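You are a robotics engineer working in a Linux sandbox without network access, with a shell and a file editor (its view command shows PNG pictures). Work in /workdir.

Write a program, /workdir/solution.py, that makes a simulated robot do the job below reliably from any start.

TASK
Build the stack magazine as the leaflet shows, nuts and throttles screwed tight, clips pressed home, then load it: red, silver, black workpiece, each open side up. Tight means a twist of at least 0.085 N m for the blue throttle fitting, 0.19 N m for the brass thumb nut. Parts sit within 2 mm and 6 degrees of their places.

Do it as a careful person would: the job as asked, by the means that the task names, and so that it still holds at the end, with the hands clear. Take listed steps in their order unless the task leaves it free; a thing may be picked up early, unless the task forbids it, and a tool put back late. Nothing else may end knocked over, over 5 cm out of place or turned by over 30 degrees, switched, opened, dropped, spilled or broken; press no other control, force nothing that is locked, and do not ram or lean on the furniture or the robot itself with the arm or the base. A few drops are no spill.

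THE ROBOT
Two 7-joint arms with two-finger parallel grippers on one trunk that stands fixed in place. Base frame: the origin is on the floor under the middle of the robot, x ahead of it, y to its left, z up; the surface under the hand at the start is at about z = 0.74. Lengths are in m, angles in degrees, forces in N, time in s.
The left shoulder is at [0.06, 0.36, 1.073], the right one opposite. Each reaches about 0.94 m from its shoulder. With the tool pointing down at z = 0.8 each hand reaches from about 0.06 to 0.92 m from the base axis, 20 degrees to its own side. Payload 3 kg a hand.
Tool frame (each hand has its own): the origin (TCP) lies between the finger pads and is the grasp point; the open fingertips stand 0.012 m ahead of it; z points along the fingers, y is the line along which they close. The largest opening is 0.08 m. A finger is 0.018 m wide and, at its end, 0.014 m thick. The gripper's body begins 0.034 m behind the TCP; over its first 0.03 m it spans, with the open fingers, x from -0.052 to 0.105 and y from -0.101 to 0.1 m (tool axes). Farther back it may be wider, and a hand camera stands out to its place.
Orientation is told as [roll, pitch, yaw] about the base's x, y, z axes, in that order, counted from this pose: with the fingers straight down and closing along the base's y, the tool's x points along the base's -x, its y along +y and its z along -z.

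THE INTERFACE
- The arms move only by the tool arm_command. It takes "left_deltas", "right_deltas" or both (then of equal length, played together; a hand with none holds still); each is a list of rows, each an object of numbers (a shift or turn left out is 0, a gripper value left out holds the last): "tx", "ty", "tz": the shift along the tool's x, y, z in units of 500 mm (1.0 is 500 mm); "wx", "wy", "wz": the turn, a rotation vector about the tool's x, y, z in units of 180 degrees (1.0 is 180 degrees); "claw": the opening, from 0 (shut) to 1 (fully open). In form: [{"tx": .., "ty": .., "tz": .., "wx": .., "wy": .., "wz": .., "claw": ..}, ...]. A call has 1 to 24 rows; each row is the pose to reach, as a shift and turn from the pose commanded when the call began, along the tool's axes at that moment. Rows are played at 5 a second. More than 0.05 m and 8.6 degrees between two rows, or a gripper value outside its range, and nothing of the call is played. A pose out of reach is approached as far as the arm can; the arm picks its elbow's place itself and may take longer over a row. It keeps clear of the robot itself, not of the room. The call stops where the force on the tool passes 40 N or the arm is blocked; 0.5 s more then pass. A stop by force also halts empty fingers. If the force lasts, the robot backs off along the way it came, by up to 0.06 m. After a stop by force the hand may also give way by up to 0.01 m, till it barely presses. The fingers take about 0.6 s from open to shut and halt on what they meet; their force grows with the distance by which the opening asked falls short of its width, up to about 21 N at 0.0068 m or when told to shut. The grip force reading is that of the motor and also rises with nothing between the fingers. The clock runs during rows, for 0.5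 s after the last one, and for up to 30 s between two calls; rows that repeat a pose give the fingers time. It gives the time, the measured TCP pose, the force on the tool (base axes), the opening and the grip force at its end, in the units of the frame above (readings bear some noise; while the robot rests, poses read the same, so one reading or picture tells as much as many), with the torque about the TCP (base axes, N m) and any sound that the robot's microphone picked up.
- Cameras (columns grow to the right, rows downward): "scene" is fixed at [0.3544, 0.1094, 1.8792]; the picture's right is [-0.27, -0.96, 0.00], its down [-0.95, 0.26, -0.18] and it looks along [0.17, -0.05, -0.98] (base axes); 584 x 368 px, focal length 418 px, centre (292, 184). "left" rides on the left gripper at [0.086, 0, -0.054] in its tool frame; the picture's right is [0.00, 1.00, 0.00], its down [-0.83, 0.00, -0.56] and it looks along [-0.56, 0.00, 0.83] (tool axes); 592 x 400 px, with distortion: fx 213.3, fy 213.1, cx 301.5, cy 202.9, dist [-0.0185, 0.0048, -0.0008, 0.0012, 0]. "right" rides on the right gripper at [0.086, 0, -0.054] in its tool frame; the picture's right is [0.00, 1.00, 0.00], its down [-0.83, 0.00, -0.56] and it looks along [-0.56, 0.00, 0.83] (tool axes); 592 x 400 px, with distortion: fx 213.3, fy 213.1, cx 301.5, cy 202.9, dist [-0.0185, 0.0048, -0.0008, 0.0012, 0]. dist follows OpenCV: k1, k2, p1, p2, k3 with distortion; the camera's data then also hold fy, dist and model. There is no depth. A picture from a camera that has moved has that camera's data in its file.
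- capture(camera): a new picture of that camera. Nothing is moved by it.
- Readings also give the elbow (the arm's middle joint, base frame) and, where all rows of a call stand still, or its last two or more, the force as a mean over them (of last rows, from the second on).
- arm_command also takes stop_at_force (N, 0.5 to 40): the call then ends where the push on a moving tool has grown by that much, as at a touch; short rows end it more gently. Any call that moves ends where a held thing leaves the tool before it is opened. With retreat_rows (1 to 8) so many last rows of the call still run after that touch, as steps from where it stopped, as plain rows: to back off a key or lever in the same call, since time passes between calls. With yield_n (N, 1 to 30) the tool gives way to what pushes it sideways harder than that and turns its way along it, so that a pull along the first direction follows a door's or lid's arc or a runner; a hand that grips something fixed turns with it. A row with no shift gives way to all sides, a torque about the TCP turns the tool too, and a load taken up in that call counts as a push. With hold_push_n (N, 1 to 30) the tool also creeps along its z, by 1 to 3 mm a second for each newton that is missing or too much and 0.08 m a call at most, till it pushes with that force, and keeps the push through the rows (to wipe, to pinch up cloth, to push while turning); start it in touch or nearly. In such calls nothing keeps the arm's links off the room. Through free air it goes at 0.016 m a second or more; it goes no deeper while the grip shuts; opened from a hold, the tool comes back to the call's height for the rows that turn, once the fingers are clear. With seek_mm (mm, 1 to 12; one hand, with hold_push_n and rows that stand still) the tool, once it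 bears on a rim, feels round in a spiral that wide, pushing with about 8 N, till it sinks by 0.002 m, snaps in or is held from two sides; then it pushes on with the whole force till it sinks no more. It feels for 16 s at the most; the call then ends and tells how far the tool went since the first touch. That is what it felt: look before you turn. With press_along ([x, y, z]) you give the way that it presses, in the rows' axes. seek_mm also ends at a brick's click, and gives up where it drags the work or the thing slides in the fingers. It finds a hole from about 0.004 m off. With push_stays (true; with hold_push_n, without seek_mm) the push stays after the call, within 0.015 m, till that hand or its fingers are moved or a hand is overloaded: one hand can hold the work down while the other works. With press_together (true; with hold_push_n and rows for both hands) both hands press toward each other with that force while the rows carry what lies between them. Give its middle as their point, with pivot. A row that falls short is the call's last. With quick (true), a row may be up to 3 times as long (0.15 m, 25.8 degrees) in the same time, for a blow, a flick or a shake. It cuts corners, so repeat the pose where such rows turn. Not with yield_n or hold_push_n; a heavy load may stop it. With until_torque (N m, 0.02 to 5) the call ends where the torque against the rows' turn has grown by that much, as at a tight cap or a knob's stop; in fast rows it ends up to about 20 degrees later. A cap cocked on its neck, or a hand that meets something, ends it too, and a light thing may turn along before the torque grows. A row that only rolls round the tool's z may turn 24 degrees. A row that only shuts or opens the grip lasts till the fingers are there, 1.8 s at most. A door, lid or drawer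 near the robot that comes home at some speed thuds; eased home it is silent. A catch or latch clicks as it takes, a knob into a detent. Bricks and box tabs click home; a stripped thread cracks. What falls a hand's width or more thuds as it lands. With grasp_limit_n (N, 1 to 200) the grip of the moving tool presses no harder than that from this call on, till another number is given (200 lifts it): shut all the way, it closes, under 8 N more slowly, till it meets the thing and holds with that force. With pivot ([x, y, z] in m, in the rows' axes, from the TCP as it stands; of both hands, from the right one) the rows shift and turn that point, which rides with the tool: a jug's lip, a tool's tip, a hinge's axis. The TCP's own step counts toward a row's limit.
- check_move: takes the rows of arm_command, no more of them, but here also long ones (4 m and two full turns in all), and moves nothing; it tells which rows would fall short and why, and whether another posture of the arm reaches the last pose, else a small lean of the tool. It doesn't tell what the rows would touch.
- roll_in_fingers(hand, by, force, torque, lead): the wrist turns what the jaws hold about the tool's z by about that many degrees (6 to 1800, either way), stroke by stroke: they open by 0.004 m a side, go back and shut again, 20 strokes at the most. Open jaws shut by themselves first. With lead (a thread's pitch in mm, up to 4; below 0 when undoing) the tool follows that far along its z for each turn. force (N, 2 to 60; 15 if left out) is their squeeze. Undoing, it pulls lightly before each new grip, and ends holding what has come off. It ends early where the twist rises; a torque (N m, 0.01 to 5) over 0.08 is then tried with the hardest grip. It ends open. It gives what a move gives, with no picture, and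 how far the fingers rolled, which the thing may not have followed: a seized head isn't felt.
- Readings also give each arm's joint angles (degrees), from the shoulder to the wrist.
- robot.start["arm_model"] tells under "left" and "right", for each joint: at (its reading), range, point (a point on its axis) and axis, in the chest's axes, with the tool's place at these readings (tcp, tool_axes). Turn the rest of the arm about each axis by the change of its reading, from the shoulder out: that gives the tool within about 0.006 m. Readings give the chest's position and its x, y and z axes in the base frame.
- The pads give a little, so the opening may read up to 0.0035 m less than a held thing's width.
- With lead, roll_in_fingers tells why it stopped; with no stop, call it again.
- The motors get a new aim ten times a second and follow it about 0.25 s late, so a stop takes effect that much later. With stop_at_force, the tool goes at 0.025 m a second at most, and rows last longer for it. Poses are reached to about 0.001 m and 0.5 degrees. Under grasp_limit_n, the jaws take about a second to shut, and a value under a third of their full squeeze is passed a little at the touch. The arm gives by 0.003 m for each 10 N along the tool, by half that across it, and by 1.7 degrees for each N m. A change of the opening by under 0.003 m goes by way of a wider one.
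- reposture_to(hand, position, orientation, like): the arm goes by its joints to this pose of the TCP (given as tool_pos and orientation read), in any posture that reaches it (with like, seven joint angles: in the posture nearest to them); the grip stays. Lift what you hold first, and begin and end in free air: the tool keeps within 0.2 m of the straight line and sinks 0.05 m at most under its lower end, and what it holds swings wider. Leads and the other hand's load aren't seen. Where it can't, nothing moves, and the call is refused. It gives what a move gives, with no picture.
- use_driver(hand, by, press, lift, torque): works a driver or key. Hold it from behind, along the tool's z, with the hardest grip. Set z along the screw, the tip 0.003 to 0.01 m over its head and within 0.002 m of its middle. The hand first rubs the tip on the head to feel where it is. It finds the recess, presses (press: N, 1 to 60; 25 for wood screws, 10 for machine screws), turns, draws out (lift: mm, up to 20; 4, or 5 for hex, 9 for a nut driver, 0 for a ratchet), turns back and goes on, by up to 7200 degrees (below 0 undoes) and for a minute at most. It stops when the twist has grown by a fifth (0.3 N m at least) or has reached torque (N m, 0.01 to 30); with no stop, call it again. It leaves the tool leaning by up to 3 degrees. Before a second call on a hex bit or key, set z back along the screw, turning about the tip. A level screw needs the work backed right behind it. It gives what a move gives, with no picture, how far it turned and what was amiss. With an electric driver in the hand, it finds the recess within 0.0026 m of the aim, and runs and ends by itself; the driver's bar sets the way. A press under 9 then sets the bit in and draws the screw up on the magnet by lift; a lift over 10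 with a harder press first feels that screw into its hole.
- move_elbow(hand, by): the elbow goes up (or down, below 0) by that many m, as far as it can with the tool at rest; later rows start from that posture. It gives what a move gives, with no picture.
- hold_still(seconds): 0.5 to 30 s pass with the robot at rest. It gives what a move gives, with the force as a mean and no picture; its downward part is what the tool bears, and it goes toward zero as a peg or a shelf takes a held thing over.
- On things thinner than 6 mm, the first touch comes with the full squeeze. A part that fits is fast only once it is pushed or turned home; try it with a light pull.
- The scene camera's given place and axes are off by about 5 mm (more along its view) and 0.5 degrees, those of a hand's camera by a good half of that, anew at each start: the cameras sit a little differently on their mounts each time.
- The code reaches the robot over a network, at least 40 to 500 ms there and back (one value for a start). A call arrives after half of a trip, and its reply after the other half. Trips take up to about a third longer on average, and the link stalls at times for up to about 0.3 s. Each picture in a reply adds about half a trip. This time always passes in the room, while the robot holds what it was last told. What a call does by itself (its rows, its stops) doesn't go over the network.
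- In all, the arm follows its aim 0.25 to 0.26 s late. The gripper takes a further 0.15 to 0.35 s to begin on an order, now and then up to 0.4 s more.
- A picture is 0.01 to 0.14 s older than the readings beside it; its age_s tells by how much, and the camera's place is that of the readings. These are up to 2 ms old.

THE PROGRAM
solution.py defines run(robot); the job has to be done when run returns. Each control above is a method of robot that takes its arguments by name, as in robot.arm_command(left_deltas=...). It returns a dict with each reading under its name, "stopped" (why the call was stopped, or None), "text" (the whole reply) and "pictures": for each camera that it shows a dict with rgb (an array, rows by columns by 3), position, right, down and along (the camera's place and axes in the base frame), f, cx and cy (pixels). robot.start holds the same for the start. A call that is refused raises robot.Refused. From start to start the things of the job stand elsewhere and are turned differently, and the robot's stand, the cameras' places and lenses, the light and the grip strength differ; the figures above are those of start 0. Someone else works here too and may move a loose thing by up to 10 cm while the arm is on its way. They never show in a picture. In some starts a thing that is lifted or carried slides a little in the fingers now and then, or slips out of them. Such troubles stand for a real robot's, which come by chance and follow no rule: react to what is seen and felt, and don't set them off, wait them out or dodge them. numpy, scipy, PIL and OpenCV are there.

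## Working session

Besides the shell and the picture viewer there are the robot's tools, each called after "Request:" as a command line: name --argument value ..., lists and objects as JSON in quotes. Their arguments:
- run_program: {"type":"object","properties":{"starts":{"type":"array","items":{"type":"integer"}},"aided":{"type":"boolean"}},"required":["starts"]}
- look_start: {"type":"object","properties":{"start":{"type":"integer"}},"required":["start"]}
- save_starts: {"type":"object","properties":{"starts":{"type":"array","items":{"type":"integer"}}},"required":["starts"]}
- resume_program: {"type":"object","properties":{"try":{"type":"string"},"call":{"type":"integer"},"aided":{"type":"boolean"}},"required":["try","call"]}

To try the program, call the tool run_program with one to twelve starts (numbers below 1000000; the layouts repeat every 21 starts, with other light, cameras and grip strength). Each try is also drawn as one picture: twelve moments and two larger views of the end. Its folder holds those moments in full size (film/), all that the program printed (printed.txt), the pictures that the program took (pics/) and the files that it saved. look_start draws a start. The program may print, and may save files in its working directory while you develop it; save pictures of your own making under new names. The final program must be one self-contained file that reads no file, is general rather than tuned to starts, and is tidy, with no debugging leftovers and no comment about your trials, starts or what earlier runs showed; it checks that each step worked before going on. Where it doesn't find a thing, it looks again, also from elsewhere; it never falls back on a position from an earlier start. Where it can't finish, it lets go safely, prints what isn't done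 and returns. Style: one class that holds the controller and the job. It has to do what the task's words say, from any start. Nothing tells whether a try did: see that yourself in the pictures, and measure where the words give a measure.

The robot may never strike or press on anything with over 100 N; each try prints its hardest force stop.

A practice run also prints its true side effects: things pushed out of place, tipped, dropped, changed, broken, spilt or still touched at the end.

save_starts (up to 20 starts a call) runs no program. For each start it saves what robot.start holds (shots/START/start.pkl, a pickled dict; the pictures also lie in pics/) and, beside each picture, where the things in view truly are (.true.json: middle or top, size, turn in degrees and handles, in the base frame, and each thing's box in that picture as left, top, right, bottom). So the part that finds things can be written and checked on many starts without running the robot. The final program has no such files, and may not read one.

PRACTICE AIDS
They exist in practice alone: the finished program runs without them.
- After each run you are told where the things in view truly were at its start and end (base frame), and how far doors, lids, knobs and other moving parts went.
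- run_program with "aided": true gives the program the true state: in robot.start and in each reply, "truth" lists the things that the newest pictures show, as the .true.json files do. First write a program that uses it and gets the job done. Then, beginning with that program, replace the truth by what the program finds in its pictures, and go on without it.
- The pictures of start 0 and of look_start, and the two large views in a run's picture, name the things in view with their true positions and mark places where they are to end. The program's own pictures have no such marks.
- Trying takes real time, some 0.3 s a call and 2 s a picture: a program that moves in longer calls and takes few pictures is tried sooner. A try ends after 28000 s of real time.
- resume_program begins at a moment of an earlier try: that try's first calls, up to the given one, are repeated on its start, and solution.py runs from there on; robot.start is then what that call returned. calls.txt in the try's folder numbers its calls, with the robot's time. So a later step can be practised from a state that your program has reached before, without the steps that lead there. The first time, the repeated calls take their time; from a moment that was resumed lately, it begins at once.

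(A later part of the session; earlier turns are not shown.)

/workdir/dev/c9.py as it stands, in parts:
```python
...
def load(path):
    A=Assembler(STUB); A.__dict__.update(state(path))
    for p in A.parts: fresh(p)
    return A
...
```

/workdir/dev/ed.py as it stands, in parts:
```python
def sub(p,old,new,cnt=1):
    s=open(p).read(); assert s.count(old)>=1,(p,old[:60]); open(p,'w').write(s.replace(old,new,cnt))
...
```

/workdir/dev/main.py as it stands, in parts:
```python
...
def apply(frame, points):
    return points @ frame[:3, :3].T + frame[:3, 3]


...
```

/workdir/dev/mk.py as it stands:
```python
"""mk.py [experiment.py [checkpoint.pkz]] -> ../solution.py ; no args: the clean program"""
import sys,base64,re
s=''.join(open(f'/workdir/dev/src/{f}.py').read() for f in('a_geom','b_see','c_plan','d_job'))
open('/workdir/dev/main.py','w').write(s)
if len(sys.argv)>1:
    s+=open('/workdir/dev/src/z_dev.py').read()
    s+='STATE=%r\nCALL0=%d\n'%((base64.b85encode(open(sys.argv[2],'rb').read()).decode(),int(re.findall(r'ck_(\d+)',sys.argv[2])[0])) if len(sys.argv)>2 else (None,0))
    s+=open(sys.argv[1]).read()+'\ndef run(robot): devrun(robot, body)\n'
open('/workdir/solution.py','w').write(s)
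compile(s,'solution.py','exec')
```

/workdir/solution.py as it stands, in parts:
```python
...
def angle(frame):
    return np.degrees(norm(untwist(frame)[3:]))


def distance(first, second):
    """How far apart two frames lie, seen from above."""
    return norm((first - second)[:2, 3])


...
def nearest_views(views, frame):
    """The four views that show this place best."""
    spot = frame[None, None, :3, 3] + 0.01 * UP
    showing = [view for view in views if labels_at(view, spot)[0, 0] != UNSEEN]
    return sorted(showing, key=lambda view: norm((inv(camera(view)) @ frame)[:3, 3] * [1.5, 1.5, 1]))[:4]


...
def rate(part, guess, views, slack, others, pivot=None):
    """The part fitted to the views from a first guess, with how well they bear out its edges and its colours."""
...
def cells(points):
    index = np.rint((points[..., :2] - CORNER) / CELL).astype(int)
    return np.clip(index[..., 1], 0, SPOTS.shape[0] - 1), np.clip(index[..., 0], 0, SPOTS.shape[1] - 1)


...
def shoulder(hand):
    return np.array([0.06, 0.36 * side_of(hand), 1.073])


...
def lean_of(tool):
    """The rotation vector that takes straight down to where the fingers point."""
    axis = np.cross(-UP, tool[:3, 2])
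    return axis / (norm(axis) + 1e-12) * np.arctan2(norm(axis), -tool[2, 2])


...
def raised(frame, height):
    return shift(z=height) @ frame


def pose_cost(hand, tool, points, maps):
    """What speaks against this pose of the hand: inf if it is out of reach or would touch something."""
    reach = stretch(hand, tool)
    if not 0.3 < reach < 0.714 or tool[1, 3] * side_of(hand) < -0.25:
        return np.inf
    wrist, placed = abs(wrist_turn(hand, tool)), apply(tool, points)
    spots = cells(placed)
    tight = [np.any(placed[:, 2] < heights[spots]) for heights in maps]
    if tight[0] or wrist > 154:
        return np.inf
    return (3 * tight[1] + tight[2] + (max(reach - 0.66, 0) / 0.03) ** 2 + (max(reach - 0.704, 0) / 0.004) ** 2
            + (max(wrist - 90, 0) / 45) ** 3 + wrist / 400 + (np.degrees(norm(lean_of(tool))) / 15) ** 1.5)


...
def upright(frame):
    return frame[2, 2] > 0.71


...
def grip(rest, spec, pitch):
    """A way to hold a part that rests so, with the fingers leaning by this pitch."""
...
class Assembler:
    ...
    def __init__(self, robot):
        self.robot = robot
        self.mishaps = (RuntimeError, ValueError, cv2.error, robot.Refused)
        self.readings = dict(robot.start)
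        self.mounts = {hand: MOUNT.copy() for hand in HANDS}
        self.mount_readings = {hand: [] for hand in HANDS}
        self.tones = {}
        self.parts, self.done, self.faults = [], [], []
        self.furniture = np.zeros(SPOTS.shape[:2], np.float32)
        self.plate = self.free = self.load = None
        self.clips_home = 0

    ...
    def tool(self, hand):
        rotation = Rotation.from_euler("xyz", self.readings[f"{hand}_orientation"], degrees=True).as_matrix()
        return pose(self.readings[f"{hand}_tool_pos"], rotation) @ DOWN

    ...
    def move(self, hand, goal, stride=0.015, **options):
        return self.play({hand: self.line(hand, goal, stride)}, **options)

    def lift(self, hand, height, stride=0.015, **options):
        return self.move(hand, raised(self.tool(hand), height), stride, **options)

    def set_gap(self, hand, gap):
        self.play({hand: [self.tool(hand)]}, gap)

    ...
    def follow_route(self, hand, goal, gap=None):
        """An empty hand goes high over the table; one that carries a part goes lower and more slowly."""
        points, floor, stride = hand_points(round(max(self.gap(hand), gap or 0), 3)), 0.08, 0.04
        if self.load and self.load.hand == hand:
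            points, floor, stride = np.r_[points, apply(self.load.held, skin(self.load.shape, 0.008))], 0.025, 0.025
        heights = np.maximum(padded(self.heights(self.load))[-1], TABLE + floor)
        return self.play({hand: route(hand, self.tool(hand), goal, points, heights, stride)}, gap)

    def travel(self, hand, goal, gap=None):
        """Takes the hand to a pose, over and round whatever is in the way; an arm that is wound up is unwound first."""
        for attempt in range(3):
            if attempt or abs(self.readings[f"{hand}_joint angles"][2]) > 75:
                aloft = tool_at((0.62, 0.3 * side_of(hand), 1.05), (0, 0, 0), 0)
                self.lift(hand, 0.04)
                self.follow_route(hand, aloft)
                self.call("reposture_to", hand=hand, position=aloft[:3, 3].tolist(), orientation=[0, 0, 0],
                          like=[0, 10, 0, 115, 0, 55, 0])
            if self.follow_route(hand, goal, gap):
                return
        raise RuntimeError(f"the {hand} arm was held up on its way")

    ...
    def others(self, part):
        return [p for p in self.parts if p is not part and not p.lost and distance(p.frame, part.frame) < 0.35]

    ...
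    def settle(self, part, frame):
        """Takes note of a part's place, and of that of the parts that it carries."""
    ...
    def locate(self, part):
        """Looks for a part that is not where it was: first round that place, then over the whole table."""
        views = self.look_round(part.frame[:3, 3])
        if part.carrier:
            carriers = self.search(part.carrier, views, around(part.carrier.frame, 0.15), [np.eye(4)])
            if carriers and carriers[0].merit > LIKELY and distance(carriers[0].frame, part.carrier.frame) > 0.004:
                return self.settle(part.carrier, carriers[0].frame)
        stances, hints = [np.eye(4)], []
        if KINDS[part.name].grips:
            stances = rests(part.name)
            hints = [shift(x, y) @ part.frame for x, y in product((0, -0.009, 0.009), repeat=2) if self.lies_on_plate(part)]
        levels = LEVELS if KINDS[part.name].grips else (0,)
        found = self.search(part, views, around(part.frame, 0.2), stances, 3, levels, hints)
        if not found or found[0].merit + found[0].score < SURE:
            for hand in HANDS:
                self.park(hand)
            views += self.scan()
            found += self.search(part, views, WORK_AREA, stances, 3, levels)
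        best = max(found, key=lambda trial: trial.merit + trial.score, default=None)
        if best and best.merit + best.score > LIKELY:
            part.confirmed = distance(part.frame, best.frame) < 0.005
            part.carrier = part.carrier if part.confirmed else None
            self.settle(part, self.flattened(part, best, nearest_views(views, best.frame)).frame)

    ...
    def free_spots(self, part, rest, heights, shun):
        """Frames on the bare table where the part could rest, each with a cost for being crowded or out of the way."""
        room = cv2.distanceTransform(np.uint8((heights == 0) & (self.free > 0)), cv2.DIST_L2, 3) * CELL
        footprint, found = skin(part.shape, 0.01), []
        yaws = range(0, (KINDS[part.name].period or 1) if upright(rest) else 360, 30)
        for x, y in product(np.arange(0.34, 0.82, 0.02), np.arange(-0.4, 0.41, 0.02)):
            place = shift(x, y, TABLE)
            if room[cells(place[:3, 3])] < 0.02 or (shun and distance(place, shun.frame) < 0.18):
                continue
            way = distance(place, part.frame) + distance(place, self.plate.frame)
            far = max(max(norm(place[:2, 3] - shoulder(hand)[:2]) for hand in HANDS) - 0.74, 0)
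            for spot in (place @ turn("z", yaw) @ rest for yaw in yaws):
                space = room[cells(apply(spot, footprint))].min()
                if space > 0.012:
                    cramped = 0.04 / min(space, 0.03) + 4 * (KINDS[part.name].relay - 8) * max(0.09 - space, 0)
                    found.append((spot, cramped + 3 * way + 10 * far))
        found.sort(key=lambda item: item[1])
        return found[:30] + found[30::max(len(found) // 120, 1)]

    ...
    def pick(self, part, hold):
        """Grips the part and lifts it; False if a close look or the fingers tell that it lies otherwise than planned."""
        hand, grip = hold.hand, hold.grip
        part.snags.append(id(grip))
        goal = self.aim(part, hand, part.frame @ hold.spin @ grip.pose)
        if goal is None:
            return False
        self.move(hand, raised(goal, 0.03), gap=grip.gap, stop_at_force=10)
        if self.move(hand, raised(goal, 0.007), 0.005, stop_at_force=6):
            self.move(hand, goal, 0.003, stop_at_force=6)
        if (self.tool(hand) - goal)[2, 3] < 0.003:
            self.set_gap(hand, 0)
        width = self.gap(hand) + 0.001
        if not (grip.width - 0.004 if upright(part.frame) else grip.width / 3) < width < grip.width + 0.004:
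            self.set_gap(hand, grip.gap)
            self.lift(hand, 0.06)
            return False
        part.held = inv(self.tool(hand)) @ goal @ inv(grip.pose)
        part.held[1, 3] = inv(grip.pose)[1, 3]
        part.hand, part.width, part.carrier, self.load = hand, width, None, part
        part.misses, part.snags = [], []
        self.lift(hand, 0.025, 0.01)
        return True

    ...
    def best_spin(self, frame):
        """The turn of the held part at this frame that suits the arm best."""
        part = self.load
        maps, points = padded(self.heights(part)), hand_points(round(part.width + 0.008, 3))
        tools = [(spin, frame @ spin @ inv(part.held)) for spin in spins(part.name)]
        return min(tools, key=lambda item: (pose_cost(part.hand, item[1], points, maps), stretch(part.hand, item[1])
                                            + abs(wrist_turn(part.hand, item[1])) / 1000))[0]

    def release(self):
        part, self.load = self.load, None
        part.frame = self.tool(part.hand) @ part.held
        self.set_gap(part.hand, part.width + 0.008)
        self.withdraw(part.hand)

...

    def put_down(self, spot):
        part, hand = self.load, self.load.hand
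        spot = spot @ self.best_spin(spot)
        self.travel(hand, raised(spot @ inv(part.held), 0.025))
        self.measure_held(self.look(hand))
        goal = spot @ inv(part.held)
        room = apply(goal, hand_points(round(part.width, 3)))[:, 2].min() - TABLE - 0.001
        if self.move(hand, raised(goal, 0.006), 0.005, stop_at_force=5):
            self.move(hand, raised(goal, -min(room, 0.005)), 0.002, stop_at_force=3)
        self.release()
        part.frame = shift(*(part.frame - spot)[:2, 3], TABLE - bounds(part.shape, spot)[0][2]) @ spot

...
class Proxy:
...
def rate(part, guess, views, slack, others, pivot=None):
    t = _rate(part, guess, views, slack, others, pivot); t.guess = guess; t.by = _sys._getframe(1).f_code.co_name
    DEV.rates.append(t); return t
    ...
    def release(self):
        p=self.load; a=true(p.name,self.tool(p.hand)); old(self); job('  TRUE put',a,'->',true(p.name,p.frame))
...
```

```bash
cd /workdir/dev; cat > q1.py <<'E'
import re,glob,numpy as np
from scipy.spatial.transform import Rotation as R
rows=[]
for f in glob.glob('../runs/04[02]_*/log.txt'):
    for l in open(f):
        m=re.match(r'\[(\d+)\] \d+s arm_ (\w) (\d+) .*? at \[(.*?)\] \[(.*?)\].*q \[(.*?)\]',l)
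        if not m or int(m[3])<10: continue
        p=np.array(m[4].split(),float)/1000; o=np.array(m[5].split(),float); s=1 if m[2]=='l' else -1
        z=R.from_euler('xyz',o,degrees=True).apply([0,0,-1]); lean=np.degrees(np.arccos(-z[2]))
        if lean<28 or p[2]>0.86: continue
        d=p[:2]-[0.06,0.36*s]; r=np.linalg.norm(d); d/=r
        h=z[:2]/np.linalg.norm(z[:2]); az=np.degrees(np.arctan2(d[0]*h[1]-d[1]*h[0],d@h))*s
        rows.append((az,lean,r,'out of reach' in l,m[6],f[8:20],m[1],p[1]*s))
for r in sorted(rows):
    if r[3] or r[1]>45 or abs(r[0])>120: print(f'{r[0]:5.0f} {r[1]:3.0f} r{r[2]:.2f} y{r[7]:.2f}', 'FAIL' if r[3] else '    ', r[4], r[5][4:], r[6])
E
python q1.py
```

```text
 -176  38 r0.55 y0.25      42, 57, -39, 87, 30, 88, -16 start147 142
 -175  38 r0.42 y0.28      -12, 33, 22, 122, -10, 66, 12 start160 41
 -171  38 r0.42 y0.24      53, 39, -38, 121, 28, 71, -14 start147 86
 -168  38 r0.35 y0.12      11, 25, 28, 138, -7, 57, 15 start158 41
 -167  38 r0.59 y0.17      0, 57, 22, 77, -10, 87, 17 start166 41
 -166  34 r0.51 y0.24      71, 77, -76, 103, 64, 104, -208 start155 339
 -163  38 r0.52 y0.10      14, 43, 15, 101, -1, 74, 16 start166 184
 -157  38 r0.66 y-0.16      45, 70, 5, 46, 8, 100, 19 start156 296
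 -147  38 r0.37 y0.07      3, 30, 38, 136, -4, 55, 28 start158 193
 -135  34 r0.58 y0.20      7, 45, 3, 94, 20, 70, -152 start162 132
   -8  32 r0.49 y0.33 FAIL -13, 30, 15, 152, 0, -33, -66 start155 256
   -6  56 r0.53 y0.28      -86, 90, 66, 140, -164, 42, -108 start155 296
   -3  50 r0.46 y0.35 FAIL -95, 75, 64, 150, -164, 44, -76 start156 133
   -1  51 r0.48 y0.19 FAIL -70, 72, 65, 147, -163, 46, -56 start162 74
    3  54 r0.47 y0.22 FAIL -76, 66, 69, 152, -164, 49, -50 start162 86
    3  54 r0.47 y0.22 FAIL -74, 64, 69, 152, -163, 49, -47 start162 80
    3  54 r0.47 y0.22 FAIL -74, 64, 69, 152, -163, 49, -47 start162 94
    4  56 r0.47 y0.21 FAIL -77, 63, 73, 154, -163, 49, -53 start162 88
    8  49 r0.49 y0.24 FAIL 118, 99, -62, 145, 157, 47, -208 start155 333
   18  53 r0.44 y0.22 FAIL 134, 99, -54, 149, 158, 34, -208 start152 166
   19  56 r0.71 y0.14      8, 44, 12, 100, -138, 27, -37 start158 132
   24  64 r0.45 y0.18      -24, 34, 48, 155, -151, 73, -25 start160 71
   26  55 r0.46 y0.16      -14, 26, 42, 150, -143, 55, -17 start156 264
   26  64 r0.44 y0.28      2, 21, 17, 154, -143, 64, -8 start153 276
   27  56 r0.48 y0.26      46, 24, -24, 143, -140, 39, -2 start155 261
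   28  56 r0.47 y0.14      135, 98, -56, 139, 147, 22, -209 start147 318
   28  56 r0.47 y0.14 FAIL 136, 96, -59, 143, 143, 24, -208 start147 324
   28  56 r0.47 y0.14 FAIL 136, 96, -59, 143, 143, 24, -208 start147 326
   28  56 r0.47 y0.14 FAIL 136, 96, -59, 143, 143, 24, -208 start147 328
   40  56 r0.50 y0.28      97, 84, -71, 146, -35, -26, -50 start164 86
   40  56 r0.50 y0.28      39, 26, -20, 138, -119, 39, -12 start164 63
   40  56 r0.62 y-0.04      112, 82, -56, 112, 100, -1, -184 start155 141
   40  50 r0.51 y0.29      90, 77, -76, 142, -52, -26, 0 start164 85
   42  56 r0.57 y-0.02      114, 70, -55, 135, 22, -15, -110 start156 60
   43  64 r0.48 y0.14      122, 90, -71, 147, -41, -18, -35 start152 59
   45  56 r0.70 y0.18      68, 67, -57, 106, -45, 4, -59 start158 162
   45  56 r0.73 y-0.16      92, 67, -52, 98, -46, 8, -61 start164 157
   45  56 r0.70 y0.17      74, 75, -59, 110, -4, 0, -91 start158 89
   56  56 r0.51 y0.14      84, 60, -31, 116, 113, -32, -199 start164 230
   58  56 r0.71 y0.19      37, 50, -20, 95, -72, 39, -47 start149 89
   58  47 r0.54 y0.13      42, 25, -9, 130, -86, 38, 29 start164 62
   60  56 r0.53 y0.10      117, 80, -58, 134, 44, 11, -112 start166 200
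   60  57 r0.55 y0.21      94, 71, -61, 133, 6, 8, -85 start166 130
   61  51 r0.46 y0.36      74, 39, -60, 144, -69, 19, 5 start156 197
   62  56 r0.46 y0.33 FAIL 70, 56, -38, 123, 129, -32, -209 start156 110
   63  56 r0.42 y0.34      106, 78, -54, 149, 54, 13, -110 start152 138
   63  56 r0.46 y0.33      67, 60, -34, 118, 130, -33, -208 start156 103
   64  55 r0.50 y0.07      96, 41, -48, 134, -69, 28, -21 start147 226
   67  64 r0.77 y-0.24      70, 63, -10, 72, -70, 59, -52 start155 75
   76  52 r0.64 y0.13      63, 44, -36, 106, -42, 44, -34 start125 91
   76  52 r0.60 y0.17      76, 51, -50, 116, -27, 34, -57 start162 125
   77  56 r0.42 y0.23      114, 69, -59, 147, 21, 24, -80 start158 235
   78  60 r0.69 y0.31      58, 72, -53, 91, -13, 45, -54 start166 152
   79  54 r0.71 y-0.18      72, 56, -16, 83, -51, 57, -38 start150 272
   79  56 r0.46 y0.33      99, 78, -62, 138, 34, 31, -91 start156 172
   79  58 r0.71 y0.31      21, 54, -7, 82, -60, 65, -23 start166 93
   79  54 r0.71 y-0.18      83, 60, -30, 84, -36, 51, -44 start150 313
   80  56 r0.70 y0.31      13, 54, 4, 83, -68, 68, -47 start166 71
   84  53 r0.70 y0.25      37, 55, -22, 85, -42, 58, -28 start150 94
   84  52 r0.70 y0.25      36, 54, -21, 85, -42, 58, -28 start150 117
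   84  52 r0.70 y0.25      35, 54, -20, 85, -43, 59, -27 start150 163
   84  56 r0.69 y0.25      37, 56, -21, 85, -45, 60, -51 start150 72
   85  56 r0.72 y-0.23      98, 73, -47, 77, -12, 55, -68 start152 194
   85  51 r0.69 y0.26      35, 53, -20, 86, -41, 59, -19 start150 140
   89  56 r0.47 y0.14      95, 47, -49, 131, -28, 42, -45 start149 136
  100  56 r0.41 y0.29      83, 45, -51, 137, -16, 46, -43 start158 271
  107  64 r0.44 y0.23      89, 56, -52, 124, -8, 60, -48 start147 113
  107  56 r0.44 y0.23      78, 43, -44, 128, -19, 57, -40 start147 57
  124  38 r0.70 y0.00      34, 70, 9, 50, -36, 90, -38 start150 41
  130  38 r0.57 y0.02      42, 44, 2, 96, -28, 71, -26 start155 177
  134  56 r0.58 y0.22      22, 59, 5, 74, -32, 98, -24 start166 116
  138  38 r0.52 y0.35      4, 40, 3, 105, -24, 70, -20 start150 240
  145  38 r0.61 y0.34      9, 55, -2, 77, -16, 83, -23 start152 225
  148  38 r0.59 y0.09      16, 53, 21, 83, -32, 85, -10 start152 41
  154  38 r0.55 y-0.03      32, 48, 21, 92, -28, 82, -6 start152 92
  160  38 r0.63 y-0.06      35, 63, 18, 64, -24, 94, -7 start155 42
  163  38 r0.56 y-0.03      25, 52, 27, 87, -28, 86, 2 start153 41
  164  38 r0.34 y0.35      57, 33, -47, 138, 20, 59, -28 start158 300
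  167  38 r0.58 y-0.01      59, 55, -24, 81, 11, 85, -18 start166 253
  176  38 r0.50 y0.22      20, 40, -3, 104, 0, 74, -4 start155 226/workdir/dev/q1.py:9: RuntimeWarning: invalid value encountered in arccos
  z=R.from_euler('xyz',o,degrees=True).apply([0,0,-1]); lean=np.degrees(np.arccos(-z[2]))
```

```bash
cd /workdir/dev; cp -r src old/src_ctx12; cat ed.py | head -20; cat > p8.py <<'E'
from ed import *
sub(C, '''    return (3 * tight[1] + tight[2] + (max(reach - 0.66, 0) / 0.03) ** 2 + (max(reach - 0.704, 0) / 0.004) ** 2
''', '''    outward = (tool[:3, 3] - shoulder(hand))[:2]
    folded = max(tool[:2, 2] @ outward / norm(outward) - 0.35, 0) * max(0.55 - reach, 0)
    return (3 * tight[1] + tight[2] + (max(reach - 0.66, 0) / 0.03) ** 2 + (max(reach - 0.704, 0) / 0.004) ** 2 + 400 * folded
''')
sub(D, '''        self.parts, self.done, self.faults = [], [], []
''', '''        self.parts, self.done, self.faults, self.bad_spots = [], [], [], []
''')
sub(D, '''            if self.follow_route(hand, goal, gap):
                return
''', '''            if self.follow_route(hand, goal, gap) and angle(inv(goal) @ self.tool(hand)) < 2.5:
                return
''')
sub(D, '''                return self.settle(part.carrier, carriers[0].frame)
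''', '''                return self.settle(part.carrier, carriers[0].frame)
            kept = rate(part, part.frame, nearest_views(views, part.frame), (1, 1, 1, 1, 1, 1), self.others(part))
            if kept.colour > 0.45 and kept.support > 0.35:
                part.confirmed = True
                return self.settle(part, part.frame)
''')
sub(D, '''            if room[cells(place[:3, 3])] < 0.02 or (shun and distance(place, shun.frame) < 0.18):
                continue
''', '''            if room[cells(place[:3, 3])] < 0.02 or (shun and distance(place, shun.frame) < 0.18):
                continue
            if any(distance(place, spot) < 0.07 for spot in self.bad_spots):
                continue
''')
sub(D, '''            self.set_gap(hand, grip.gap)
            self.lift(hand, 0.06)
            return False
''', '''            if width < 0.002:
                part.lost = True
                part.misses.append(part.frame)
            self.set_gap(hand, grip.gap)
            self.lift(hand, 0.06)
            return False
''')
sub(D, '''    def put_down(self, spot):
        part, hand = self.load, self.load.hand
        spot = spot @ self.best_spin(spot)
''', '''    def put_down(self, spot):
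        """Lowers the held part till it touches the table; a pin held from the side stops just short, as a push would tip it."""
        part, hand = self.load, self.load.hand
        spot = spot @ self.best_spin(spot)
        self.bad_spots.append(spot)
''')
sub(D, '''        if self.move(hand, raised(goal, 0.006), 0.005, stop_at_force=5):
            self.move(hand, raised(goal, -min(room, 0.005)), 0.002, stop_at_force=3)
        self.release()
''', '''        tippy = part.name == "pin" and upright(spot) and norm(lean_of(goal)) > 0.5
        if self.move(hand, raised(goal, 0.006), 0.005, stop_at_force=5):
            self.move(hand, raised(goal, 0.0015 if tippy else -min(room, 0.005)), 0.002, stop_at_force=3)
        if (self.tool(hand) - goal)[2, 3] > 0.018:
            raise RuntimeError(f"the {part.name} could not be set down")
        self.bad_spots = []
        self.release()
''')
E
python p8.py; grep -n "def upright" -A4 src/*.py; grep -n "def distance" -A4 src/*.py; grep -n "def angle" -A4 src/*.py; grep -n "def new_part" -A6 src/*.py; python mk.py && python -m pyflakes ../solution.py; wc -l ../solution.py; awk 'length>130' ../solution.py | wc -l
```

```text
def sub(p,old,new,cnt=1):
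    s=open(p).read(); assert s.count(old)>=1,(p,old[:60]); open(p,'w').write(s.replace(old,new,cnt))
def between(p,a,b,new):
    s=open(p).read(); i=s.index(a); j=s.index(b,i); open(p,'w').write(s[:i]+new+s[j:])
A,B,C,D,Z=(f'/workdir/dev/src/{f}.py' for f in('a_geom','b_see','c_plan','d_job','z_dev'))
src/c_plan.py:259:def upright(frame):
src/c_plan.py-260-    return frame[2, 2] > 0.71
src/c_plan.py-261-
src/c_plan.py-262-
src/c_plan.py-263-def slack_of(frame):
src/a_geom.py:58:def distance(first, second):
src/a_geom.py-59-    """How far apart two frames lie, seen from above."""
src/a_geom.py-60-    return norm((first - second)[:2, 3])
src/a_geom.py-61-
src/a_geom.py-62-
src/a_geom.py:54:def angle(frame):
src/a_geom.py-55-    return np.degrees(norm(untwist(frame)[3:]))
src/a_geom.py-56-
src/a_geom.py-57-
src/a_geom.py-58-def distance(first, second):
src/c_plan.py:223:def new_part(name, frame, carrier=None):
src/c_plan.py-224-    return Record(name=name, shape=SHAPES[name], frame=frame, carrier=carrier, lost=False, confirmed=False, misses=[], snags=[])
src/c_plan.py-225-
src/c_plan.py-226-
src/c_plan.py-227-def both_ways(x, tip, yaw, width, cost):
src/c_plan.py-228-    return [(x, tip, yaw, width, cost), (x, tip, yaw + 180, width, cost)]
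src/c_plan.py-229-
1919 ../solution.py
7
python3.13: No module named pyflakes
```

```bash
cd /workdir/dev; cp ../solution.py old/clean_ctx13a.py; python -c "
import ast,sys
src=open('../solution.py').read(); t=ast.parse(src)
import collections
names=collections.Counter(n.id for n in ast.walk(t) if isinstance(n,ast.Name) and isinstance(n.ctx,ast.Load))
attrs=collections.Counter(n.attr for n in ast.walk(t) if isinstance(n,ast.Attribute))
for n in t.body:
    if isinstance(n,ast.FunctionDef) and not names[n.name]: print('unused',n.name)
    if isinstance(n,ast.Assign):
        for x in ast.walk(n.targets[0]):
            if isinstance(x,ast.Name) and not names[x.id]: print('unused',x.id)
    if isinstance(n,ast.ClassDef):
        print('class',n.name)
        for m in n.body:
            if isinstance(m,ast.FunctionDef) and not attrs[m.name]: print('unused method',m.name)
    if isinstance(n,(ast.Import,ast.ImportFrom)):
        for a in n.names:
            if not names[a.asname or a.name]: print('unused import',a.name)
exec(compile(src,'s','exec'),{})
"; awk 'length>130 {print FILENAME": "FNR": "length}' ../solution.py; timeout 200 python c9.py plain 0 3 2>&1 | tail -5
```

```text
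class Assembler
unused method __init__
unused run
../solution.py: 427: 132
../solution.py: 759: 136
../solution.py: 794: 136
../solution.py: 894: 131
../solution.py: 1134: 131
../solution.py: 1370: 132
../solution.py: 1791: 131
0 18 rail:STROKEl30p0(31)> l10x-25(13)
3 5 rail:l20(24)> r0(7) push:l0(23)> r10(12) sens:l0(14)> r10(4)
```

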